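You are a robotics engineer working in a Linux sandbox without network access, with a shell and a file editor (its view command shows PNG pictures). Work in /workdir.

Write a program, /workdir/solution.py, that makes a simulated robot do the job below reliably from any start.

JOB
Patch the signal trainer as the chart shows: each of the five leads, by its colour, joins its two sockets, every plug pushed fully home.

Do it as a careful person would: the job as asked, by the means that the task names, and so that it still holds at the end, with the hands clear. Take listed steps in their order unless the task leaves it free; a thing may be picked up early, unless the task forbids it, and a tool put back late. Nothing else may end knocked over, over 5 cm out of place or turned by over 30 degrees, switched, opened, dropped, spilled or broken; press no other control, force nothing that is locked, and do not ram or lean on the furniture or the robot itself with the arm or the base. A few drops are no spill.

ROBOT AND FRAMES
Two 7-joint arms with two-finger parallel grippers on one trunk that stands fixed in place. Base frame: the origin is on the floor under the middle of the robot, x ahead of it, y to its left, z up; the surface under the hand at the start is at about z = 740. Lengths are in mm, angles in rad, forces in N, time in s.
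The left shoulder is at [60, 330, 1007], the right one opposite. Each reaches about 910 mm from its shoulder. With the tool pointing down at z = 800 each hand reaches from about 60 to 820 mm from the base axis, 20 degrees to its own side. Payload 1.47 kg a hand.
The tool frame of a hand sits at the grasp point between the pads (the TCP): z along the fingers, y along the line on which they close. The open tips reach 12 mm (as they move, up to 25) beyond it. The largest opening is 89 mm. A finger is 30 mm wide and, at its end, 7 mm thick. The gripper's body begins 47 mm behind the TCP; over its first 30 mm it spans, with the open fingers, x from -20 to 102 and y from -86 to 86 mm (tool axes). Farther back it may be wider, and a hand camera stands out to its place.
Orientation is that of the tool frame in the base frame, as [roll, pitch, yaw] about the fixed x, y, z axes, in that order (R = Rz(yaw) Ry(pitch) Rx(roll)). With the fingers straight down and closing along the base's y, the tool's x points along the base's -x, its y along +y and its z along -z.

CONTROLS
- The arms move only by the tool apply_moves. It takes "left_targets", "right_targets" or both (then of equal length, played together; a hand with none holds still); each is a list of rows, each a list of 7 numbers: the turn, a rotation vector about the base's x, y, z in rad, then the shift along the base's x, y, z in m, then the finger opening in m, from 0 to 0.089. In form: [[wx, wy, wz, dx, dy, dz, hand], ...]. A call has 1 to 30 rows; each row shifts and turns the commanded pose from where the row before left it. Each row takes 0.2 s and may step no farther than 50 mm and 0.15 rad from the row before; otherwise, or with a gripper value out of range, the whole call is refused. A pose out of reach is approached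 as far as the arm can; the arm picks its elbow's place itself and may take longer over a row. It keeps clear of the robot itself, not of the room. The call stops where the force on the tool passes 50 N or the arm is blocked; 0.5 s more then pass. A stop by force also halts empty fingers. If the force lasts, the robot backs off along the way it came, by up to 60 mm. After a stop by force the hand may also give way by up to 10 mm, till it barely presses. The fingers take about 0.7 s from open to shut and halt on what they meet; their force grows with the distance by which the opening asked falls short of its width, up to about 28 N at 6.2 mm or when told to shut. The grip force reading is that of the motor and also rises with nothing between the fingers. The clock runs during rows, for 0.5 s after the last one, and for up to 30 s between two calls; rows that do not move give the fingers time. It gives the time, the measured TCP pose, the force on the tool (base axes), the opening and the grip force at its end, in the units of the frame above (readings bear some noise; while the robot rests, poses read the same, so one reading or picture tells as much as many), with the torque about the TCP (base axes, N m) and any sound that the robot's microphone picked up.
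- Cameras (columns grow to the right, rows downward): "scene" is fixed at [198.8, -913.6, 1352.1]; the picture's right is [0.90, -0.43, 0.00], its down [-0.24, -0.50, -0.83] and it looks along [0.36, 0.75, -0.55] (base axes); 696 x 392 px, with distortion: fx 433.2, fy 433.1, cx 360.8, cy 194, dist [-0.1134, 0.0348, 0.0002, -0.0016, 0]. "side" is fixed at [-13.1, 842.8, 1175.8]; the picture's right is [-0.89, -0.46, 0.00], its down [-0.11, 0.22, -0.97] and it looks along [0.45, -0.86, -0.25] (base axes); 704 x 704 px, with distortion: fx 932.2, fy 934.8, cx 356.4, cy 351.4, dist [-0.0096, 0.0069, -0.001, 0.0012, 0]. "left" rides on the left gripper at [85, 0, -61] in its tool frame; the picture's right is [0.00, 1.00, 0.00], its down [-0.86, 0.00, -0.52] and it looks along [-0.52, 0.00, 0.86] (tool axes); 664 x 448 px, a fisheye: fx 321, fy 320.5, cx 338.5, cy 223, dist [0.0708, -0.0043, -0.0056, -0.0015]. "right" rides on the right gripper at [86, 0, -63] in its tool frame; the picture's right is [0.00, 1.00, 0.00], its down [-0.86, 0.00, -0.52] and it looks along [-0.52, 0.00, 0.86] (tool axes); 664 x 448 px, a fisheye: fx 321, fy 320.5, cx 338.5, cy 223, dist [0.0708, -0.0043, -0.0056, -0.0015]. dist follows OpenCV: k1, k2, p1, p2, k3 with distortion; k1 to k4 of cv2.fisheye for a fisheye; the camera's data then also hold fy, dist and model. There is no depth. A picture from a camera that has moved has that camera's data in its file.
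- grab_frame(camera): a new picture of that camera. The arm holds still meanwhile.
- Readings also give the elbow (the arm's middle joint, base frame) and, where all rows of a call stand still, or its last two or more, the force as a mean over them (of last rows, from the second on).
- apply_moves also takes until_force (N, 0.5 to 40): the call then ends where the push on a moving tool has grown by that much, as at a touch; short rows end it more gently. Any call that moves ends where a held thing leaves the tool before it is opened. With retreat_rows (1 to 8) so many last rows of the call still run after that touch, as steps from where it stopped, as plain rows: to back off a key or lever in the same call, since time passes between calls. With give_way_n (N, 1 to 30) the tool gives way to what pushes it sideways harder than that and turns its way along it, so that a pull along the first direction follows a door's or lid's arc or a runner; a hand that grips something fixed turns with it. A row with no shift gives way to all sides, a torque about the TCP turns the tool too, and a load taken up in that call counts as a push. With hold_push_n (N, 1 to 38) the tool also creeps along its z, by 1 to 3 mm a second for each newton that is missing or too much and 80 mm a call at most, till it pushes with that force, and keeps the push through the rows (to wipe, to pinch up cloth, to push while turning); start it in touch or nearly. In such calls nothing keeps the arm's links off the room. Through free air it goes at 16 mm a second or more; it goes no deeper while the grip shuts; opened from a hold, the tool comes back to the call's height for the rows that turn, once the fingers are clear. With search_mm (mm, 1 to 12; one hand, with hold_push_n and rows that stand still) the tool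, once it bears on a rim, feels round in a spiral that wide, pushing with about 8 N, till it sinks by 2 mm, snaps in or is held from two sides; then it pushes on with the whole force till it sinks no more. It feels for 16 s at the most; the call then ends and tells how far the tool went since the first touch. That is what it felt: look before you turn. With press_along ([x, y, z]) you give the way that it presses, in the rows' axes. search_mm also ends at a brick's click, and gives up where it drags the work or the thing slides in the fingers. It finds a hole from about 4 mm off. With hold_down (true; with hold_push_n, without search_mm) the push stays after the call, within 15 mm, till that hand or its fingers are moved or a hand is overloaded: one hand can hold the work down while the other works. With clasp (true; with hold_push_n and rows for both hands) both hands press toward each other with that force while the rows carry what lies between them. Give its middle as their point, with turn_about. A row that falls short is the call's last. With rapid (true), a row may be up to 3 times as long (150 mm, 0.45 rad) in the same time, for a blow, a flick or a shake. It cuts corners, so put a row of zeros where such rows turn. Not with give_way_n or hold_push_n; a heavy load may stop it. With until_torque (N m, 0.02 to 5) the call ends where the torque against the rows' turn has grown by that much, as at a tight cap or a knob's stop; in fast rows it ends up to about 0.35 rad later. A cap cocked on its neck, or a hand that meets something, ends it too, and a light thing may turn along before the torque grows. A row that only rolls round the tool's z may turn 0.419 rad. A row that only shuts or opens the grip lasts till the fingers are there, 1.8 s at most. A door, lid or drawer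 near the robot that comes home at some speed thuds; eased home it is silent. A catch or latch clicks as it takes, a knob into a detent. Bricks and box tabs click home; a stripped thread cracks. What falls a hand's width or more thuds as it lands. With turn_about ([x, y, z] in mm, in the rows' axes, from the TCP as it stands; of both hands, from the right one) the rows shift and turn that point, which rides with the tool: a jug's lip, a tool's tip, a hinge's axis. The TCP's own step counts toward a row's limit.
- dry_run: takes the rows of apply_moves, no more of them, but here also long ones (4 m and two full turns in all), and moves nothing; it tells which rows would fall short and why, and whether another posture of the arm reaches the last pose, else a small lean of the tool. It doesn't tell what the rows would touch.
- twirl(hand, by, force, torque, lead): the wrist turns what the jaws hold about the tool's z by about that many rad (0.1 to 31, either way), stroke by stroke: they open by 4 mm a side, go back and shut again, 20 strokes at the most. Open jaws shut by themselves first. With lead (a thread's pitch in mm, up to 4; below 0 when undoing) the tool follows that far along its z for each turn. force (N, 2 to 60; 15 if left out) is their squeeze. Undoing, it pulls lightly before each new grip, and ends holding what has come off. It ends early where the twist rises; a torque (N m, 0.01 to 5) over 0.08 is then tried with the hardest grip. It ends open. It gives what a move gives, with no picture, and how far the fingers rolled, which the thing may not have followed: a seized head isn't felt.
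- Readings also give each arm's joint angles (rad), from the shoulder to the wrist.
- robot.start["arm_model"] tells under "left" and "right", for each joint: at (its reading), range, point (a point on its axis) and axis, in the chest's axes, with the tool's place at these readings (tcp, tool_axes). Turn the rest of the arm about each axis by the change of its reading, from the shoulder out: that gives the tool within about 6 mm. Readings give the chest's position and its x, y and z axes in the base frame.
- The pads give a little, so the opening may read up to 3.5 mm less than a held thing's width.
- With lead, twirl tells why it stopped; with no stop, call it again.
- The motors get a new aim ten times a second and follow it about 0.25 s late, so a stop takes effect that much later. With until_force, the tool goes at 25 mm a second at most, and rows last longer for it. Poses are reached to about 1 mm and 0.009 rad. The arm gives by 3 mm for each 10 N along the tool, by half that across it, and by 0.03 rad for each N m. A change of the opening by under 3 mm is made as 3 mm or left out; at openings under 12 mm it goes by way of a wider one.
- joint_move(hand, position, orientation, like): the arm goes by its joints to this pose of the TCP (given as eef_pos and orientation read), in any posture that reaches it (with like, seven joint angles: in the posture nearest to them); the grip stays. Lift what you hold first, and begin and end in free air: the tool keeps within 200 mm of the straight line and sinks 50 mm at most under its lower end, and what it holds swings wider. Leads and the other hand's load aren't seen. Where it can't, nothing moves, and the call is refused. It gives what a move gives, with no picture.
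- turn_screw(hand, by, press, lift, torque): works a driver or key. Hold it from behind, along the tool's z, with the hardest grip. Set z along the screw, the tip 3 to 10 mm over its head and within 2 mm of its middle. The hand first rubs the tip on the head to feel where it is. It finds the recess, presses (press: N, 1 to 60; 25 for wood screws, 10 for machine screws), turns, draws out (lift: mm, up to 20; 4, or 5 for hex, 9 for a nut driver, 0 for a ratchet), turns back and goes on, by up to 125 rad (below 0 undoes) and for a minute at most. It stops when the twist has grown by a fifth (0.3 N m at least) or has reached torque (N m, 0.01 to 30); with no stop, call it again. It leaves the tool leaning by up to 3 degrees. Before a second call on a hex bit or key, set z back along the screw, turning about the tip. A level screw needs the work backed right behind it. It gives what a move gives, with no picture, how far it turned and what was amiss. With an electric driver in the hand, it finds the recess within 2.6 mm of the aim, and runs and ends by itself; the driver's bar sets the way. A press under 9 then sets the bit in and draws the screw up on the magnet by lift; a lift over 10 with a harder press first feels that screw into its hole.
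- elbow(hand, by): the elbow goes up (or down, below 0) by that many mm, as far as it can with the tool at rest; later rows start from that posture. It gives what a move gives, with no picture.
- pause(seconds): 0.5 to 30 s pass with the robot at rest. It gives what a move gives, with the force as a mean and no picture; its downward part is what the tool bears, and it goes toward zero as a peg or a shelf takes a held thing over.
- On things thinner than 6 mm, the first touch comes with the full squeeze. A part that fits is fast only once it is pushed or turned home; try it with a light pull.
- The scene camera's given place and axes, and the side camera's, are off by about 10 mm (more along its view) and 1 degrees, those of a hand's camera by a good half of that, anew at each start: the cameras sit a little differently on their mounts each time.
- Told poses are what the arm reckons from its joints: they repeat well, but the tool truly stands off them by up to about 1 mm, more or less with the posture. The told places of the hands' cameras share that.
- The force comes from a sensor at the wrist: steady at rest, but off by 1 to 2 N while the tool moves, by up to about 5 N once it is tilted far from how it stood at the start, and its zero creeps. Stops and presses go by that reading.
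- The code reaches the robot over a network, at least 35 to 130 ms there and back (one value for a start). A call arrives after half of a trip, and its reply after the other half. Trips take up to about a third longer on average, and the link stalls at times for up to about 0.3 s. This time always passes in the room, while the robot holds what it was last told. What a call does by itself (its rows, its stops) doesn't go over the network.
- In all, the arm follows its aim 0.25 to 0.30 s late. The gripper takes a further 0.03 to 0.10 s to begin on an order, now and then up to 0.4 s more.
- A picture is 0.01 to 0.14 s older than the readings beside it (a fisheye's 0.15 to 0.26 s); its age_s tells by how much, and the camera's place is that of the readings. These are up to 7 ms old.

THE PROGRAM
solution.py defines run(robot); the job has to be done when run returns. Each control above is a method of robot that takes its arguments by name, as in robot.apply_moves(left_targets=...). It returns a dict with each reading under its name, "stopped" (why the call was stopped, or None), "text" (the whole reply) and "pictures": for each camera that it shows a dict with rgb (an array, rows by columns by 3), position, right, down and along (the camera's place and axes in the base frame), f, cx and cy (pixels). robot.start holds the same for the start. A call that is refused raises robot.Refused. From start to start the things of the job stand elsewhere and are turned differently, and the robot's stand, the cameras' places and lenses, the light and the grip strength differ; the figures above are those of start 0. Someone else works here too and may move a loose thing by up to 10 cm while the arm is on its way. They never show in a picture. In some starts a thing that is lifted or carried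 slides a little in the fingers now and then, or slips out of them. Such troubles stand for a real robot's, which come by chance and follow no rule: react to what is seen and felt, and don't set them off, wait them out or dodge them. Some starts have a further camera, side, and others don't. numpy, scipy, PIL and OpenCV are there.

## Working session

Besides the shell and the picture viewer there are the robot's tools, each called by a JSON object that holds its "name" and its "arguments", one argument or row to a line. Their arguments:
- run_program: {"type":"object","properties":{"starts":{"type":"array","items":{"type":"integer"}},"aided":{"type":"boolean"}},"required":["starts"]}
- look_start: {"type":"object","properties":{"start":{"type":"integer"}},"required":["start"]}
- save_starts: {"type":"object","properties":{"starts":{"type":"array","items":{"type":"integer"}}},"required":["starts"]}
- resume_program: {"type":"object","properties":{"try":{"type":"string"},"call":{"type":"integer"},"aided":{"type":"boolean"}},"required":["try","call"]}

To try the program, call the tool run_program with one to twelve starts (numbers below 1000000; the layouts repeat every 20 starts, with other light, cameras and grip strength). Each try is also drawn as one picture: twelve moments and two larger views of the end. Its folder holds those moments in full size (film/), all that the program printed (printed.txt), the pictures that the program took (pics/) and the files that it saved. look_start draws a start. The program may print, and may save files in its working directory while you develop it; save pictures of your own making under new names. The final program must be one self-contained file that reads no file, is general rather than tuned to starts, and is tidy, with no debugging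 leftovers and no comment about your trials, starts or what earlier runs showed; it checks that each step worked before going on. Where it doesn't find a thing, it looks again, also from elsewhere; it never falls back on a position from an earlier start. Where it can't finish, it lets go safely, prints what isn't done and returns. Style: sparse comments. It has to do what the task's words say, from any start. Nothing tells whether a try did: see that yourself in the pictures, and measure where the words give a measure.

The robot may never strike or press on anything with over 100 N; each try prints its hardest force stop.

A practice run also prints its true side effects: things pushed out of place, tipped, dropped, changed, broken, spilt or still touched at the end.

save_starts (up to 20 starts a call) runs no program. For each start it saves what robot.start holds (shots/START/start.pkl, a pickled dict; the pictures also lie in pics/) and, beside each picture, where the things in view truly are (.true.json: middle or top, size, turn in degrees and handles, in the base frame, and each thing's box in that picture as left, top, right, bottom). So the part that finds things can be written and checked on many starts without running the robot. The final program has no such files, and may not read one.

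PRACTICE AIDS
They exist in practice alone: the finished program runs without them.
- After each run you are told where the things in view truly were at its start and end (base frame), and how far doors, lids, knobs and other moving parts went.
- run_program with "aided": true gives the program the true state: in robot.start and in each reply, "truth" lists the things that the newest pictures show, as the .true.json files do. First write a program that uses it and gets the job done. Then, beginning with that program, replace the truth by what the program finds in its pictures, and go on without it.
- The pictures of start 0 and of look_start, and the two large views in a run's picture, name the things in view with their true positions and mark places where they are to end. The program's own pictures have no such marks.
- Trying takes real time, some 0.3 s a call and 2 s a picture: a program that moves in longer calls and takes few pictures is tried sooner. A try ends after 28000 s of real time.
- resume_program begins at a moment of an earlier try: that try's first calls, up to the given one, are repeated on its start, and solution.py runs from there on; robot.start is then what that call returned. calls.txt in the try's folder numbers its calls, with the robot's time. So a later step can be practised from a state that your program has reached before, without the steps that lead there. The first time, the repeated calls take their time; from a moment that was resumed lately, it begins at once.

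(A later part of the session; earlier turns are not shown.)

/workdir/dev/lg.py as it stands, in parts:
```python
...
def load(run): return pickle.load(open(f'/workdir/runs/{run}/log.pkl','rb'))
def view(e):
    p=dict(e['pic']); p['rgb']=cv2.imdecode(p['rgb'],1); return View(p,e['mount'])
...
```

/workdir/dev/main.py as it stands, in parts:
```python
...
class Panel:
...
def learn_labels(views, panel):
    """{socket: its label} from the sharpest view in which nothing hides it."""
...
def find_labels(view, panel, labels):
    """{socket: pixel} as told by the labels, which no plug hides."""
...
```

View /workdir/view/a.png

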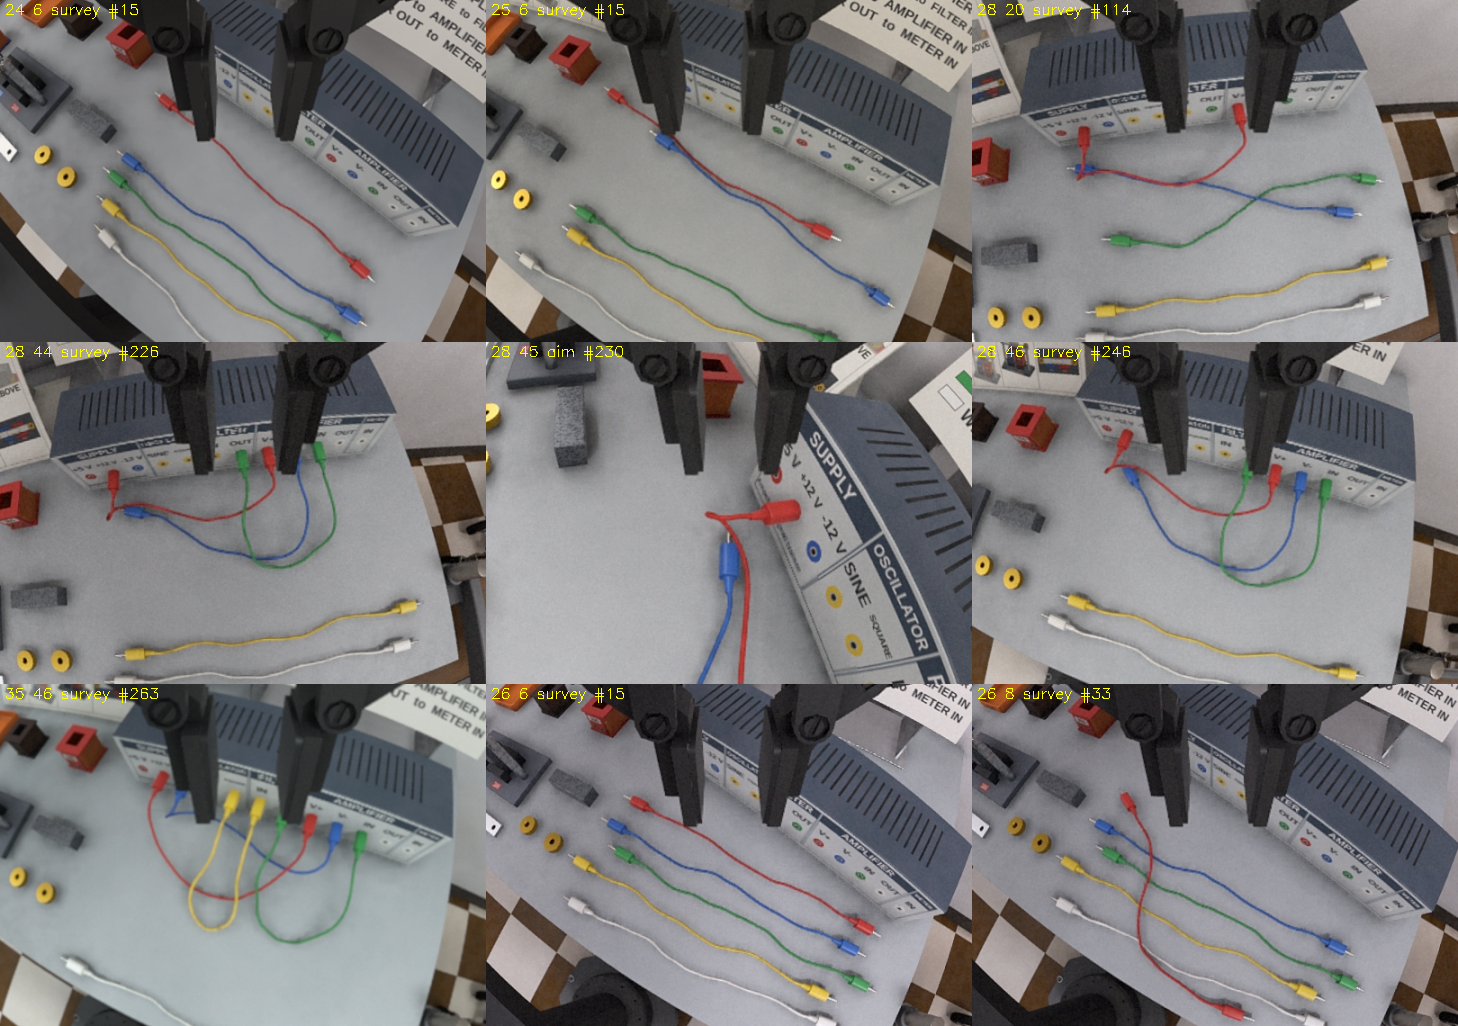

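```bash
cd /workdir/dev && awk '/#67 /,/#104 /' ../runs/022_start231/log.txt | grep -v "plan =" | cut -c1-250 | sed 's/  */ /g' | head -60; python3 lg.py 3 2 220,60,450,290 022_start231:15,16,17,18; python3 - <<'E'
from lg import *
L=load('022_start231')
for i in (15,16,17,18,19): print(i,L[i]['at'],[(t['name'][:9],t['centre'],t['tilt'],t['foot_top_z']) for t in L[i]['truth'] if t['name'] in('red patch plug','signal trainer')])
E
```

```text
 #67 PIC 14 survey
 < track_panel = [0, 1, 2, 5, 9, 10, 11, 6, 8] [ 676.1 -190.7 785.2] -3.97 
 < survey = None [green[ 513. -406.3 747. ]@-92/0.98, blue[ 555. -387.6 747. ]@-95/0.94, green[524.2 -36.3 747. ]@88/0.93, yellow[ 466.9 -411.1 747. ]@-90/0.92, yellow[465.5 -40.9 747. ]@90/0.90, white[403.6 -2.5 747. ]@90/0.89, red[613.6 37. 
 < choose = [red[613.6 37. 747. ]@51/0.89, 1] 
 > patch_one red[613.6 37. 747. ]@51/0.89 1
 > aim red[613.6 37. 747. ]@51/0.89
 #68 t129 r n10 [600.8 37.2 885. ] F [0.8 0.6 0.1] w 24.5 J [ 0. 1.1 -3. ] 
 #69 PIC 15 aim
 < aim = [red[614.1 37.2 747. ]@53/0.97, Grip(sq=True,turn=0,lean=0,w=24,z=766.6,held=None)] 
 > take Grip(sq=True,turn=0,lean=0,w=24,z=766.6,held=None)
 #70 t130 r n3 [609.3 30. 884.8] F [ 0.1 -0.6 0.5] w 24.5 J [-0. 1.2 -3.1] 
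 #71 t135 r n4 [609.5 31.2 782.8] F [ 0.2 -0.3 0.6] w 24.5 J [-0. 1.1 -3. ] {'until_force': 6} 
 #72 t136 r n1 [609.5 31.2 783.1] F [ 0.2 -0.2 0.6] w 24.5 J [-0. 1.1 -3. ] 
 #73 t138 r n8 [608.8 29.7 765.7] F [0.4 0.2 0.3] w 24.5 J [-0. 1.1 -3. ] {'until_force': 2.5} 
 #74 t139 r n3 [608.8 29.7 765.7] F [0.4 0.2 0.6] w 14.4 J [-0. 1.1 -3. ] 
 < take = True Grip(sq=True,turn=0,lean=0,w=24,z=766.6,held=[-9.1 0. 18.7]) 
 #75 t142 r n2 [608.8 30.3 830.5] F [0.1 0.1 0.1] w 14.4 J [-0.1 1.1 -3. ] {'until_force': 6} 
 #76 t145 r n2 [606.4 -3.9 883.9] F [ 0.5 0.3 -0.1] w 14.4 J [-0.2 1.2 -3.1] {'until_force': 6} 
 > insert Grip(sq=True,turn=0,lean=0,w=24,z=766.6,held=[-9.1 0. 18.7]) 1
 > line_up Grip(sq=True,turn=0,lean=0,w=24,z=766.6,held=[-9.1 0. 18.7]) 1
 #77 t148 r n10 [627.4 -29.6 885.5] F [ 0.1 0. -0.1] w 14.4 J [-0.2 1.1 -2.2] {'until_force': 6} 
 #78 t152 r n6 [627.3 -29.4 804.4] F [0.1 0.2 0.5] w 14.4 J [-0.2 1. -2.1] {'until_force': 6} 
 #79 PIC 16 line_up
 < track_panel = [5, 6, 1, 2, 3, 4] [ 677.2 -190. 785.2] -4.34 
 #80 t154 r n4 [643.7 -30. 804.4] F [0.4 0.1 0.2] w 14.4 J [-0.1 1. -2.2] {'until_force': 6} 
 #81 PIC 17 line_up
 < track_panel = [5, 0, 1, 3, 4, 6] [ 677.1 -190.1 785.2] -4.33 
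 #82 t156 r n2 [648. -29.9 804.3] F [0.3 0.2 0.4] w 14.4 J [-0.1 1. -2.2] 
 < line_up = True 
 > enter Grip(sq=True,turn=0,lean=0,w=24,z=766.6,held=[-9.1 0. 18.7])
 #83 t157 r n8 [650.6 -29.2 805.5] F [0.2 0. 0.3] w 14.4 J [-0.1 1. -2.2] {'until_force': 7} stopped in row 5 (right hand): the force on the tool changed by as much as was asked; the commanded pose now lies on the row's line, as far along as
 #84 t167 r n3 [654.9 -29.8 806.9] F [-7.7 0.6 0.7] w 14.4 J [-0. 1. -2.2] {'hold_push_n': 9, 'search_mm': 5} the right tool went since the first touch: [4.5, -0.7, 1.2] | stopped in row 3 (right hand): it sank and bears again, or is held 
 < enter = True 
 > push_home Grip(sq=True,turn=0,lean=0,w=24,z=766.6,held=[-9.1 0. 18.7]) [0.3 0.2 0.4]
 #85 t169 r n5 [655.7 -29.1 806.9] F [-23.1 -7.4 6.8] w 14.4 J [-0. 1. -2.2] 
 #86 t171 r n7 [657.9 -29.6 804.8] F [-19.5 -2.9 1.5] w 14.4 J [-0. 0.9 -2.3] 
 #87 t173 r n7 [659.2 -29.7 804.4] F [-20.8 -2.4 0.9] w 14.4 J [ 0. 0.9 -2.3] 
 #88 t175 r n7 [662.9 -30.3 803.2] F [-11.8 1.9 -3.7] w 14.4 J [-0. 0.9 -2.3] 
 #89 t177 r n7 [665.2 -30.4 802.8] F [-11.3 2.1 -3.4] w 14.4 J [ 0. 0.9 -2.3] 
 #90 t179 r n7 [667.1 -30.6 802.4] F [-10.9 2. -2.4] w 14.4 J [ 0. 0.9 -2.3] 
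 #91 t181 r n7 [669.2 -30.5 802.4] F [-10.7 2. -1.1] w 14.4 J [ 0. 0.9 -2.3] 
 #92 t183 r n7 [671. -30.4 802.5] F [-11.2 0.7 -0.7] w 14.4 J [ 0. 0.9 -2.3] heard: snap
 #93 t185 r n7 [673.4 -29.7 802.3] F [-8.2 4.1 -1.7] w 14.4 J [ 0.1 0.9 -2.3] 
 #94 t187 r n7 [675.2 -29.2 802. ] F [-8.9 3.6 -0.4] w 14.4 J [ 0.1 0.9 -2.3] 
 #95 t188 r n2 [675.1 -29.4 802.1] F [ 1. 5.1 -5.5] w 14.4 J [ 0. 0.9 -2.3] 
 < push_home = None True 
 #96 t190 r n3 [675.2 -29.4 802.1] F [-0. 0.1 -0. ] w 23.9 J [ 0. 0.9 -2.3] 
 #97 t191 r n3 [679. -29.4 888.2] F [0.4 0. 0.2] w 23.9 J [ 0.1 0.9 -2.4] 
 > secure 1 True
 #98 t192 r n2 [678.9 -29.5 889. ] F [ 0.1 -0.1 0.5] w 23.9 J [ 0.1 0.9 -2.4] 
 #99 PIC 18 secure
 < track_panel = [0, 1, 2, 3, 4, 5, 6, 7, 8, 9] [ 680.1 -188.1 785.2] -5.04 
 < standing_proud 1 = 0.00 
 < secure = None 
 < insert = None 
 < patch_one = None 
 > survey 
 #100 t195 r n9 [ 555.5 -177. 1040.3] F [-0.8 -0.5 1. ] w 23.9 J [-0.5 1.2 -2.6] 
 #101 PIC 19 survey
 < track_panel = [0, 1, 2, 5, 9, 10, 11, 6, 8] [ 680. -188.2 785.2] -5.11 
15 [600.8  37.2 885. ] [('red patch', [616.0, 38.0, 749.0], 80, [737.0, 760.0]), ('red patch', [664.0, -242.0, 786.0], 90, [778.0, 793.0])]
16 [627.3 -29.4 804.4] [('red patch', [639.0, -31.0, 788.0], 81, [776.0, 800.0]), ('red patch', [664.0, -242.0, 786.0], 90, [779.0, 793.0])]
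17 [643.7 -30.  804.4] [('red patch', [656.0, -32.0, 788.0], 81, [776.0, 799.0]), ('red patch', [664.0, -242.0, 786.0], 90, [779.0, 793.0])]
18 [678.9 -29.5 889. ] [('red patch', [685.0, -32.0, 786.0], 90, [779.0, 794.0]), ('red patch', [667.0, -241.0, 786.0], 90, [778.0, 793.0]), ('signal tr', [736.0, -194.0, 795.0], 0, [740.0, 851.0])]
19 [ 555.5 -177.  1040.3] [('red patch', [685.0, -32.0, 786.0], 90, [779.0, 794.0]), ('red patch', [667.0, -241.0, 786.0], 90, [778.0, 793.0]), ('signal tr', [736.0, -194.0, 795.0], 0, [740.0, 851.0])]
```

View /workdir/view/a.png

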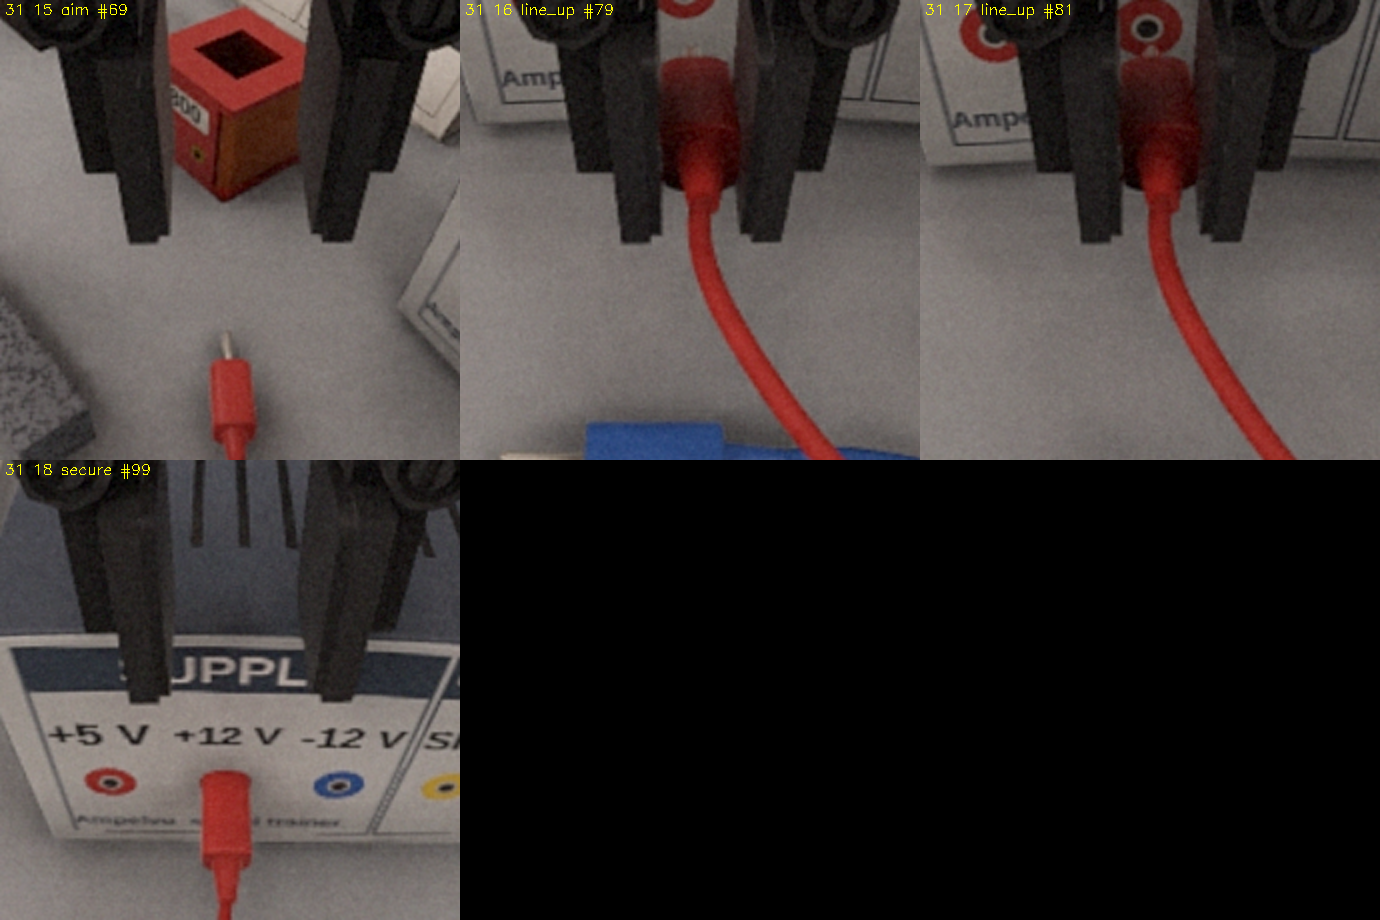

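```bash
cd /workdir/dev && cat > lb.py <<'E'
from lg import *
import glob,os,collections
R=collections.defaultdict(list)
for pat in sys.argv[1:]:
  for d in sorted(glob.glob(f'/workdir/runs/{pat}_*')):
    run=os.path.basename(d); L=load(run)
    first=next(i for i,e in enumerate(L) if e['tag']=='survey')
    panel=Panel(*L[first]['panel']); vs=[]
    for e in L[:first]:
        if e['tag']=='calibrate': e['mount']=L[first]['mount']; vs.append(view(e))
    labels=learn_labels(vs,panel); R['learned'].append(len(labels))
    for i,e in enumerate(L):
        if e['tag']=='line_up':
            v=view(e); p=Panel(*e['panel']); n=len(find_labels(v,p,labels)); key='first' if L[i-1]['tag']!='line_up' else 'second'
            R[key].append(n)
            if n<2 and key=='first': print(run,i,n)
            if key=='first':
                for s in (-70,-35,35,70): R['alias'].append(len(find_labels(v,Panel(p.middle+s*p.left,p.yaw),labels)))
for k,r in R.items(): print(k,sorted(collections.Counter(r).items()))
E
python3 lb.py 022 015
```

```text
022_start221 51 1
022_start224 30 1
022_start224 50 1
022_start224 56 1
022_start225 34 1
022_start225 54 1
022_start225 59 1
022_start228 25 1
022_start228 41 1
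022_start228 65 1
022_start228 70 1
022_start229 18 1
022_start229 28 1
022_start229 49 1
022_start229 54 1
022_start231 31 1
022_start231 51 1
022_start231 56 1
022_start232 32 1
022_start232 52 1
022_start232 57 1
022_start234 48 1
022_start234 53 1
022_start235 13 1
022_start235 28 1
022_start235 50 1
022_start235 55 1
015_start200 30 1
015_start200 50 1
015_start203 20 1
015_start203 30 1
015_start203 50 1
015_start203 55 1
015_start213 22 1
015_start213 27 1
015_start213 32 1
015_start213 47 1
015_start213 52 1
015_start213 57 1
015_start216 8 1
015_start216 32 1
015_start216 52 0
015_start216 57 1
015_start219 21 1
015_start219 33 1
015_start219 53 1
015_start219 58 1
learned [(11, 7), (12, 11)]
first [(0, 1), (1, 46), (2, 80), (3, 47), (4, 6)]
alias [(0, 564), (1, 149), (2, 7)]
second [(0, 2), (1, 25), (2, 64), (3, 36), (4, 49), (5, 4)]
```

```bash
cd /workdir; ls; ls dev; wc -l dev/head.py dev/body.py; cat dev/build.sh; cat dev/head.py
```

```text
__pycache__
dev
pics
runs
shots
solution.py
start0
view
__pycache__
ba0.py
body.py
build.sh
cams0.pkl
chk.py
core.py
det.py
e1.py
e2.py
e3.py
e4.py
exp1.py
geo.py
head.py
ih0.py
ih1.py
ih2.py
ih3.py
jumps.py
lab.py
lb.py
lg.py
lv.sh
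m.py
main.py
main_v1.py
meas.py
meas2.py
mk4.py
mont.py
panel0.py
panels.pkl
pr.py
pr2.py
pr3.py
push.py
show.py
sum.py
t1.py
t2.py
t3.py
tail.py
tr.py
truth.py
v1.py
x4.py
x5.py
x6.py
x7.py
xb.py
  453 dev/head.py
  543 dev/body.py
  996 total
#!/bin/bash
# build.sh [experiment.py]
cd /workdir; cat dev/head.py dev/body.py > dev/main.py; cat dev/main.py dev/tail.py $1 > solution.py; python3 -m py_compile solution.py
"""Patches the signal trainer with the right arm, guided by the camera on its hand."""
import contextlib
import itertools

import cv2
import numpy as np
from scipy import ndimage
from scipy.optimize import least_squares
from scipy.spatial.transform import Rotation

# Sockets are counted from the left of the panel.
RINGS = 'red red blue yellow yellow yellow green red blue green white white'.split()
CHART = {'red': (1, 7), 'blue': (2, 8), 'yellow': (4, 5), 'green': (6, 9), 'white': (10, 11)}
# Hue, its tolerance and full saturation.
HUES = {'red': (0, 16, 0.62), 'yellow': (46, 14, 0.58), 'green': (130, 35, 0.38), 'blue': (220, 25, 0.52)}

TABLE = 740.0
SOCKET_Z = TABLE + 46
SOCKET_PITCH = 35.0
TRAINER = np.array([110.0, 444.0, 110.0])
PLUG_HALF = 7.0
PLUG_FACE = 12.7
PLUG_TIP = 29.0
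PIN_LENGTH = PLUG_TIP - PLUG_FACE
LEAD_SPAN = 370.0
FINGERTIP = 25.1
TRAVEL_Z = TABLE + 145
SHOULDER = np.array([60.0, -330.0, 1007.0])
UP = np.array([0.0, 0.0, 1.0])
DEG = np.pi / 180
PROUD = 3.25
MOST_TRIES = 30


# ---------------------------------------------------------------- geometry

def unit(v):
    return v / np.linalg.norm(v, axis=-1, keepdims=True)


def wrap(angle):
    return (angle + np.pi) % (2 * np.pi) - np.pi


def heading(yaw):
    return np.array([np.cos(yaw), np.sin(yaw), 0.0])


def bearing(v):
    return np.arctan2(v[1], v[0])


def at_height(point, z):
    return np.array([point[0], point[1], z])


def ramp(x, low, high):
    return np.clip((x - low) / (high - low), 0, 1)


def lattice(*ranges):
    return np.array(list(itertools.product(*ranges)), float)


def tool_axes(yaw, pitch=0.0, roll=0.0):
    """Fingers down and the camera looking toward yaw; pitch leans the hand back, roll to its right."""
    return Rotation.from_euler('ZXY', [yaw, roll, -pitch]).as_matrix() @ np.diag([-1.0, 1.0, -1.0])


def section(x, half, corner):
    """Outline of a rounded square across a plug's axis."""
    quarter, step = np.divmod(np.arange(12), 3)
    middle, angle = (quarter * 90 + 45) * DEG, (quarter * 90 + step * 45) * DEG
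    inner = (half - corner) * np.sqrt(2)
    return np.stack([np.full(12, x), inner * np.cos(middle) + corner * np.cos(angle),
                     inner * np.sin(middle) + corner * np.sin(angle)], 1)


BODY = np.vstack([section(12.5, 7.1, 3.3), section(-12.5, 7.1, 3.3)])
SLEEVE = np.vstack([section(-12.5, 4.6, 4.6), section(-26, 2.7, 2.7)])
PIN = np.vstack([section(12.5, 2, 2), section(PLUG_TIP, 2, 2)])
TAIL = np.vstack([section(-26, 3, 3), section(-34, 7, 7)])


class Box:
    def __init__(self, middle, axes, size):
        self.middle, self.axes, self.half = middle, axes, np.array(size) / 2

    def gap(self, points):
        beyond = np.abs((points - self.middle) @ self.axes) - self.half
        return (np.linalg.norm(beyond.clip(0), axis=-1) + beyond.max(-1).clip(None, 0)).min()


class Plug:
    """A plug's body; its x axis points along the pin."""

    def __init__(self, colour, at, yaw):
        self.colour, self.at, self.yaw = colour, np.array(at, float), wrap(yaw)
        self.axes = np.stack([heading(yaw), heading(yaw + np.pi / 2), UP], 1)
        self.score, self.view = 0.0, None

    def place(self, points):
        return self.at + np.asarray(points, float) @ self.axes.T

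    def box(self):
        return Box(self.place([-3, 0, 0]), self.axes, [34, 14, 14])


class Panel:
    def __init__(self, middle, yaw):
        self.middle, self.yaw = np.array(middle, float), yaw
        self.inward, self.left = heading(yaw), heading(yaw + np.pi / 2)
        self.sockets = self.middle + np.outer(5.5 - np.arange(12), self.left) * SOCKET_PITCH

    def point(self, along, before, z):
        return at_height(self.middle + along * self.left - before * self.inward, z)

    def before(self, points):
        return (self.middle - points) @ self.inward

    def box(self):
        middle = self.point(0, -TRAINER[0] / 2, TABLE + TRAINER[2] / 2)
        return Box(middle, np.stack([self.inward, self.left, UP], 1), TRAINER)

    def seated(self, k, proud=0.0):
        return Plug(RINGS[k], at_height(self.sockets[k] - (PLUG_FACE + proud) * self.inward, SOCKET_Z), self.yaw)


# ---------------------------------------------------------------- vision

class View:
    """A picture of a hand's fisheye camera; mount corrects the told pose of the camera."""

    def __init__(self, picture, mount):
        self.rgb = picture['rgb']
        self.told_at = np.array(picture['position'], float)
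        self.told_axes = np.array([picture[k] for k in ('right', 'down', 'along')], float).T
        self.focal = np.array([picture['f'], picture['fy']], float)
        self.centre = np.array([picture['cx'], picture['cy']], float)
        self.lens = [*picture['dist'][::-1], 1.0]
        self.set_mount(mount)
        self.balance()
        self.cache = {}

    def set_mount(self, mount):
        self.at = self.told_at + self.told_axes @ mount[:3]
        self.axes = self.told_axes @ Rotation.from_rotvec(mount[3:]).as_matrix()

    def balance(self):
        """Takes the grey table as the reference for colour and brightness."""
        image = cv2.GaussianBlur(self.rgb.astype(np.float32), (0, 0), 0.6) + 1
        rows, columns = np.mgrid[0:image.shape[0]:6, 0:image.shape[1]:6]
        steep = self.rays(np.dstack([columns, rows]))[..., 2]
        below = image[rows, columns][steep < np.quantile(steep, 0.6)]
        grey = below[below.min(1) > 0.65 * below.max(1)]
        grey = grey[grey[:, 1] > 0.6 * np.quantile(grey[:, 1], 0.8)]
        warmth = grey[:, 0] / grey[:, 2]
        table = grey[warmth < np.quantile(warmth, 0.3) * 1.03]
        cast = np.median(table / table[:, 1:2], 0) * np.median(table[:, 1])
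        self.image = image / cast.astype(np.float32)
        self.hsv = cv2.cvtColor(self.image, cv2.COLOR_RGB2HSV)

    def project(self, points):
        p = (np.asarray(points, float) - self.at) @ self.axes
        radius = np.hypot(p[..., 0], p[..., 1]) + 1e-9
        angle = np.minimum(np.arctan2(radius, p[..., 2]), 1.4)
        stretch = angle * np.polyval(self.lens, angle ** 2) / radius
        return p[..., :2] * stretch[..., None] * self.focal + self.centre

    def rays(self, pixels):
        q = (np.asarray(pixels, float) - self.centre) / self.focal
        angle = radius = np.linalg.norm(q, axis=-1, keepdims=True) + 1e-9
        for _ in range(8):
            angle = radius / np.polyval(self.lens, angle ** 2)
        return np.concatenate([q / radius * np.sin(angle), np.cos(angle)], -1) @ self.axes.T

    def on_plane(self, pixels, point, normal=UP):
        rays = self.rays(pixels)
        return self.at + rays * (((point - self.at) @ normal) / (rays @ normal))[..., None]

    def scale(self, point):
        return self.focal[0] / np.linalg.norm(point - self.at)

    def share(self, kind):
        """How much each pixel looks like a lead of this colour, or like the bare 'table'."""
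        if kind not in self.cache:
            self.cache[kind] = self.classify(kind).astype(np.float32)
        return self.cache[kind]

    def classify(self, kind):
        hue, saturation, value = np.moveaxis(self.hsv, 2, 0)
        if kind in HUES:
            middle, span, full = HUES[kind]
            off = np.abs((hue - middle + 180) % 360 - 180)
            return ramp(off, 1.3 * span, 0.8 * span) * ramp(saturation / full, 0.4, 1) * ramp(value, 0.1, 0.22)
        smooth = cv2.GaussianBlur(self.image, (0, 0), 0.8)
        warmth = np.log(smooth[..., 0] / smooth[..., 2])
        plain = (saturation < 0.1) & (value > 0.65)
        if kind == 'table':
            return plain & (np.abs(warmth) < 0.05) & (self.share('white') < 0.5)
        shrink = min(1.0, (self.at[2] - TABLE) / self.focal[0] / 2)
        ground = np.where(plain, value * 100, 100).clip(0, 255).astype(np.uint8)
        ground = cv2.medianBlur(cv2.resize(ground, None, fx=shrink, fy=shrink, interpolation=cv2.INTER_AREA), 25)
        lighter = value * 100 / cv2.resize(ground, value.shape[::-1]) - 1
        return ramp(lighter / 0.3 + warmth.clip(None, 0.1) / 0.08, 0.3, 1.1) * ramp(saturation, 0.2, 0.15)

    def sample(self, image, points):
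        pixels = self.project(points)
        values = ndimage.map_coordinates(image, pixels.reshape(-1, 2).T[::-1], order=1)
        return values.reshape(pixels.shape[:-1])

    def window(self, points, border=0.0, step=1):
        outline = self.project(points)
        low = np.maximum(outline.min(0) - border, 0).astype(int)
        high = np.maximum(np.minimum(outline.max(0) + border, self.rgb.shape[1::-1]).astype(int), low)
        return np.mgrid[low[0]:high[0]:step, low[1]:high[1]:step].reshape(2, -1).T

    def outside(self, points, pixels):
        """Distance of the pixels from the outline of a convex body, below 0 inside it."""
        hull = cv2.convexHull(self.project(points).astype(np.float32))[:, 0].astype(float)
        normals = unit((np.roll(hull, -1, 0) - hull)[:, ::-1] * [1, -1] + 1e-9)
        return (pixels @ normals.T - (hull * normals).sum(1)).max(1)

    def dark_spots(self, sigma):
        if sigma not in self.cache:
            level = np.log(self.hsv[..., 2] + 0.18)
            xx, yy, xy = (ndimage.gaussian_filter(level, sigma, order=o) for o in ((0, 2), (2, 0), (1, 1)))
            spot = np.sqrt((xx * yy - xy * xy).clip(0)) * sigma ** 2 * (xx > 0)
            y, x = np.add(np.nonzero(((spot == ndimage.maximum_filter(spot, 7)) & (spot > 0.06))[2:-2, 2:-2]), 2)
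            shift = [(a - b) / (2 * (a + b - 2 * spot[y, x]))
                     for a, b in ((spot[y, x - 1], spot[y, x + 1]), (spot[y - 1, x], spot[y + 1, x]))]
            self.cache[sigma] = np.stack([x + shift[0], y + shift[1]], 1), spot[y, x]
        return self.cache[sigma]


def find_panel(view):
    """The row of coloured rings as (panel, {socket: pixel}), or None."""
    pixels, colours = [], []
    for colour in HUES:
        _, _, stats, centres = cv2.connectedComponentsWithStats((view.share(colour) > 0.3).astype(np.uint8))
        for (_, _, width, height, area), centre in zip(stats[1:], centres[1:]):
            if area > 8 and max(width, height) < 50:
                pixels.append(centre)
                colours.append(colour)
    if len(pixels) < 6:
        return None
    spots = view.on_plane(pixels, SOCKET_Z * UP)[:, :2]
    same = np.array(colours)[:, None] == np.array(RINGS)
    pairs = np.argwhere(same)
    best, found = 5.0, None
    for i, a in pairs:
        for j, b in pairs[pairs[:, 1] > a + 2]:
            step = (spots[j] - spots[i]) / (b - a)
            if abs(np.hypot(*step) / SOCKET_PITCH - 1) > 0.15 or step[1] > -0.6 * SOCKET_PITCH:
                continue
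            row = spots[i] + np.outer(np.arange(12) - a, step)
            gaps = np.linalg.norm(spots[:, None] - row, axis=2) + 99 * ~same
            score = (1 - (gaps.min(0) / 7) ** 2).clip(0).sum()
            if score > best:
                seen = {k: pixels[gaps[:, k].argmin()] for k in range(12) if gaps[:, k].min() < 6}
                best, found = score, (Panel([*row.mean(0), SOCKET_Z], np.arctan2(step[0], -step[1])), seen)
    return found


def find_holes(view, panel, sockets, reach):
    """{socket: pixel} for the holes that show within reach (mm) of where the panel has them."""
    seen = {}
    for k in sockets:
        scale = view.scale(panel.sockets[k])
        spots, strength = view.dark_spots(round(2 * max(1.2, 1.35 * scale)) / 2)
        near = np.linalg.norm(spots - view.project(panel.sockets[k]), axis=1) < reach * scale
        if near.any():
            seen[k] = spots[near][strength[near].argmax()]
    return seen


def label_view(view, panel, k, spare=0):
    """The print over socket k as if seen from straight ahead, a pixel to the millimetre."""
    across, up = np.arange(-19 - spare, 20 + spare), np.arange(11 - spare, 41 + spare)
    points = panel.sockets[k] + across[:, None] * panel.left + up[:, None, None] * UP
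    return cv2.GaussianBlur(view.sample(view.hsv[..., 2], points), (0, 0), 1.2)


def learn_labels(views, panel):
    """{socket: its label} from the sharpest view in which nothing hides it."""
    labels = {}
    for k, socket in enumerate(panel.sockets):
        for view in sorted(views, key=lambda v: v.scale(socket) * unit(socket - v.at) @ panel.inward):
            label = label_view(view, panel, k)
            darkest, dark, light = np.quantile(label, [0, 0.25, 0.9])
            if light > 0.4 and dark > 0.7 * light and 0.25 * light < darkest < 0.85 * light:
                labels[k] = label
    return labels


def find_labels(view, panel, labels):
    """{socket: pixel} as told by the labels, which no plug hides."""
    seen, spare = {}, 14
    for k, label in labels.items():
        score = cv2.matchTemplate(label_view(view, panel, k, spare), label, cv2.TM_CCOEFF_NORMED)
        _, best, _, place = cv2.minMaxLoc(cv2.resize(score, None, fx=5, fy=5, interpolation=cv2.INTER_CUBIC))
        across, up = (np.array(place) - 2) / 5 - spare
        if best > 0.8 and max(abs(across), abs(up)) < spare - 1:
            seen[k] = view.project(panel.sockets[k] + across * panel.left + up * UP)
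    return seen


def hole_errors(view, panel, seen):
    return (view.project(panel.sockets[list(seen)]) - np.reshape(list(seen.values()), (-1, 2))).ravel()


def fit_mount(sightings, mount, panel):
    """The camera's mount and the panel's pose from the sockets seen in several views, and the misfit."""
    def misfit(x):
        errors = [x[:3] / 20, x[3:6] / 0.03]
        for view, seen in sightings:
            view.set_mount(x[:6])
            errors.append(hole_errors(view, Panel(x[6:9], x[9]), seen))
        return np.concatenate(errors)

    x = least_squares(misfit, np.r_[mount, panel.middle, panel.yaw], loss='soft_l1', f_scale=0.7, x_scale='jac').x
    return x[:6], Panel(x[6:9], x[9]), np.quantile(np.abs(misfit(x)[6:]), 0.8)


def fit_panel(view, panel, seen):
    """The panel, slid on the table to match these holes."""
    def slid(x):
        return Panel(panel.middle + [x[0], x[1], 0], panel.yaw + x[2] / 200)

    def misfit(x):
        return np.r_[hole_errors(view, slid(x), seen), x / 10]

    return slid(least_squares(misfit, np.zeros(3), loss='cauchy', f_scale=1.0).x)


def follow_panel(view, panel, filled):
    """The panel where its rings and plugs show best, in case the trainer was shifted."""
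    glow = {c: cv2.GaussianBlur(cv2.dilate(view.share(c), np.ones((5, 5))), (0, 0), 2) for c in HUES}

    def match(trial, shifts):
        marks = [trial.seated(k).at if k in filled else trial.sockets[k] for k in range(10)]
        return sum(view.sample(glow[colour], mark + shifts) for colour, mark in zip(RINGS, marks))

    present = match(panel, np.zeros((1, 3)))[0]
    shifts, yaws = lattice(np.arange(-120, 121, 3), np.arange(-120, 121, 3), [0]), panel.yaw + np.arange(-25, 26) * DEG
    scores = np.array([match(Panel(panel.middle, yaw), shifts) for yaw in yaws])
    i, j = np.unravel_index(scores.argmax(), scores.shape)
    return Panel(panel.middle + shifts[j], yaws[i]) if scores[i, j] > max(3.5, present + 1.5) else panel


def margin(view, plug, pixels):
    return np.minimum(view.outside(plug.place(BODY), pixels), view.outside(plug.place(SLEEVE), pixels))


def patch(view, plug, reach):
    """The pixels on and around a plug, but for those where its pin and cord may be."""
    scale = view.scale(plug.at)
    pixels = view.window(plug.place(np.vstack([BODY, SLEEVE])), reach * scale, max(1, int(0.8 * scale)))
    distance = margin(view, plug, pixels)
    around = (distance < reach * scale) & (view.outside(plug.place(TAIL), pixels) > 0)
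    if plug.colour == 'white':
        around &= view.outside(plug.place(PIN), pixels) > scale
    return pixels[around | (distance < 0)]


def rate(view, plug):
    pixels = patch(view, plug, 3.5)
    seen, distance = view.share(plug.colour)[pixels[:, 1], pixels[:, 0]], margin(view, plug, pixels)
    inner, outer = seen[distance < -0.5], seen[distance > 0.5]
    return inner.mean() - outer.mean() if min(len(inner), len(outer)) > 10 else 0.0


def refine(view, plug):
    """Slides and turns a level plug until its outline fits the picture."""
    for blur in (1.5, 0.5):
        pixels = patch(view, plug, 5)
        if len(pixels) < 30:
            return plug
        seen, soft = view.share(plug.colour)[pixels[:, 1], pixels[:, 0]], max(1, blur * view.scale(plug.at))

        def moved(x):
            return Plug(plug.colour, plug.at + [x[0] - 10, x[1] - 10, 0], plug.yaw + (x[2] - 10) / 20)

        def misfit(x):
            return 0.5 - 0.5 * np.tanh(margin(view, moved(x), pixels) / soft) - seen

        plug = moved(least_squares(misfit, np.full(3, 10.0), diff_step=0.01, max_nfev=8, xtol=1e-3, ftol=1e-3).x)
    plug.score, plug.view = rate(view, plug), view
    return plug


def cord_from(view, colour, at, yaw, spread):
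    """How clearly a cord runs on from a point, about in this direction, and its own direction."""
    yaws = yaw + np.linspace(-spread, spread, 25)
    points = at + np.array([heading(a) for a in yaws])[:, None] * np.arange(7, 24, 2)[:, None]
    match = view.sample(view.share(colour), points).mean(1)
    return match.max(), yaws[match.argmax()]


def trace_cord(view, plug, length):
    """Pieces of a plug's cord, 10 mm apart and each pointing back toward the plug."""
    at, yaw = view.on_plane(view.project(plug.place([-26, 0, 0])), (TABLE + 3) * UP), plug.yaw + np.pi
    pieces = []
    while 10 * len(pieces) < length:
        match, yaw = cord_from(view, plug.colour, at, yaw, 0.8)
        if match < 0.3:
            break
        at = at + 10 * heading(yaw)
        pieces.append(Plug(plug.colour, at_height(at, TABLE + PLUG_HALF), yaw + np.pi))
    return pieces


def find_plugs(view, colour, centre, radius, panel, seated):
    """The plugs of a colour that lie on the table, the best match first."""
    steps = np.arange(-radius, radius, 1.5)
    grid = np.stack(np.meshgrid(centre[0] + steps, centre[1] + steps, [TABLE + PLUG_HALF]), -1)[:, :, 0]
    flat = view.sample(view.share(colour), grid)
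    mass = ndimage.gaussian_filter(flat, 3)
    blob = mass - ndimage.gaussian_filter(flat, 12)
    peaks = (mass == ndimage.maximum_filter(mass, 13)) & (mass > 0.5) & (blob > 0.25) & (panel.before(grid) > -40)
    around = np.array([22 * heading(a) for a in np.arange(24) * 15 * DEG])
    found = []
    for seed in grid[peaks][np.argsort(-blob[peaks])][:10]:
        pixel = view.project(seed)[None]
        if (panel.box().gap(seed) < 2 or view.sample(view.share('table'), seed + around).mean() < 0.15
                or any(margin(view, plug, pixel) < 2 for plug in seated if plug.colour == colour)):
            continue
        guess = max((Plug(colour, seed, yaw) for yaw in np.arange(8) * np.pi / 8), key=lambda p: rate(view, p))
        both = [refine(view, Plug(colour, seed, guess.yaw + flip)) for flip in (0, np.pi)]
        for plug in both:
            plug.score += 0.25 * (cord_from(view, colour, plug.place([-26, 0, -3]), plug.yaw + np.pi, 1.2)[0] - 1)
        plug = max(both, key=lambda p: p.score)
        if plug.score > 0.5:
            found.append(plug)
    found.sort(key=lambda p: -p.score)
    return [p for i, p in enumerate(found) if all(np.linalg.norm(p.at - q.at) > 12 for q in found[:i])]


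def standing_proud(view, panel, k):
    """How far the plug in socket k is from home, or None where none shows there."""
    # The ring has the plug's own colour, so only the plug's rear tells where it stands.
    home = panel.seated(k)
    rear, ring = home.place(np.vstack([section(2, 10, 4), section(-38, 10, 4)])), home.place(section(PLUG_FACE, 10, 10))
    pixels = view.window(rear)
    pixels = pixels[(view.outside(rear, pixels) < 0) & (view.outside(ring, pixels) > 0)]
    seen = view.share(home.colour)[pixels[:, 1], pixels[:, 0]]
    if seen.sum() < 30:
        return None
    trials = np.arange(-4, 16, 0.5)
    scores = [np.corrcoef(ramp(margin(view, panel.seated(k, proud), pixels), 1, -1), seen)[0, 1] for proud in trials]
    return trials[np.argmax(scores)] if max(scores) > 0.6 else None
```

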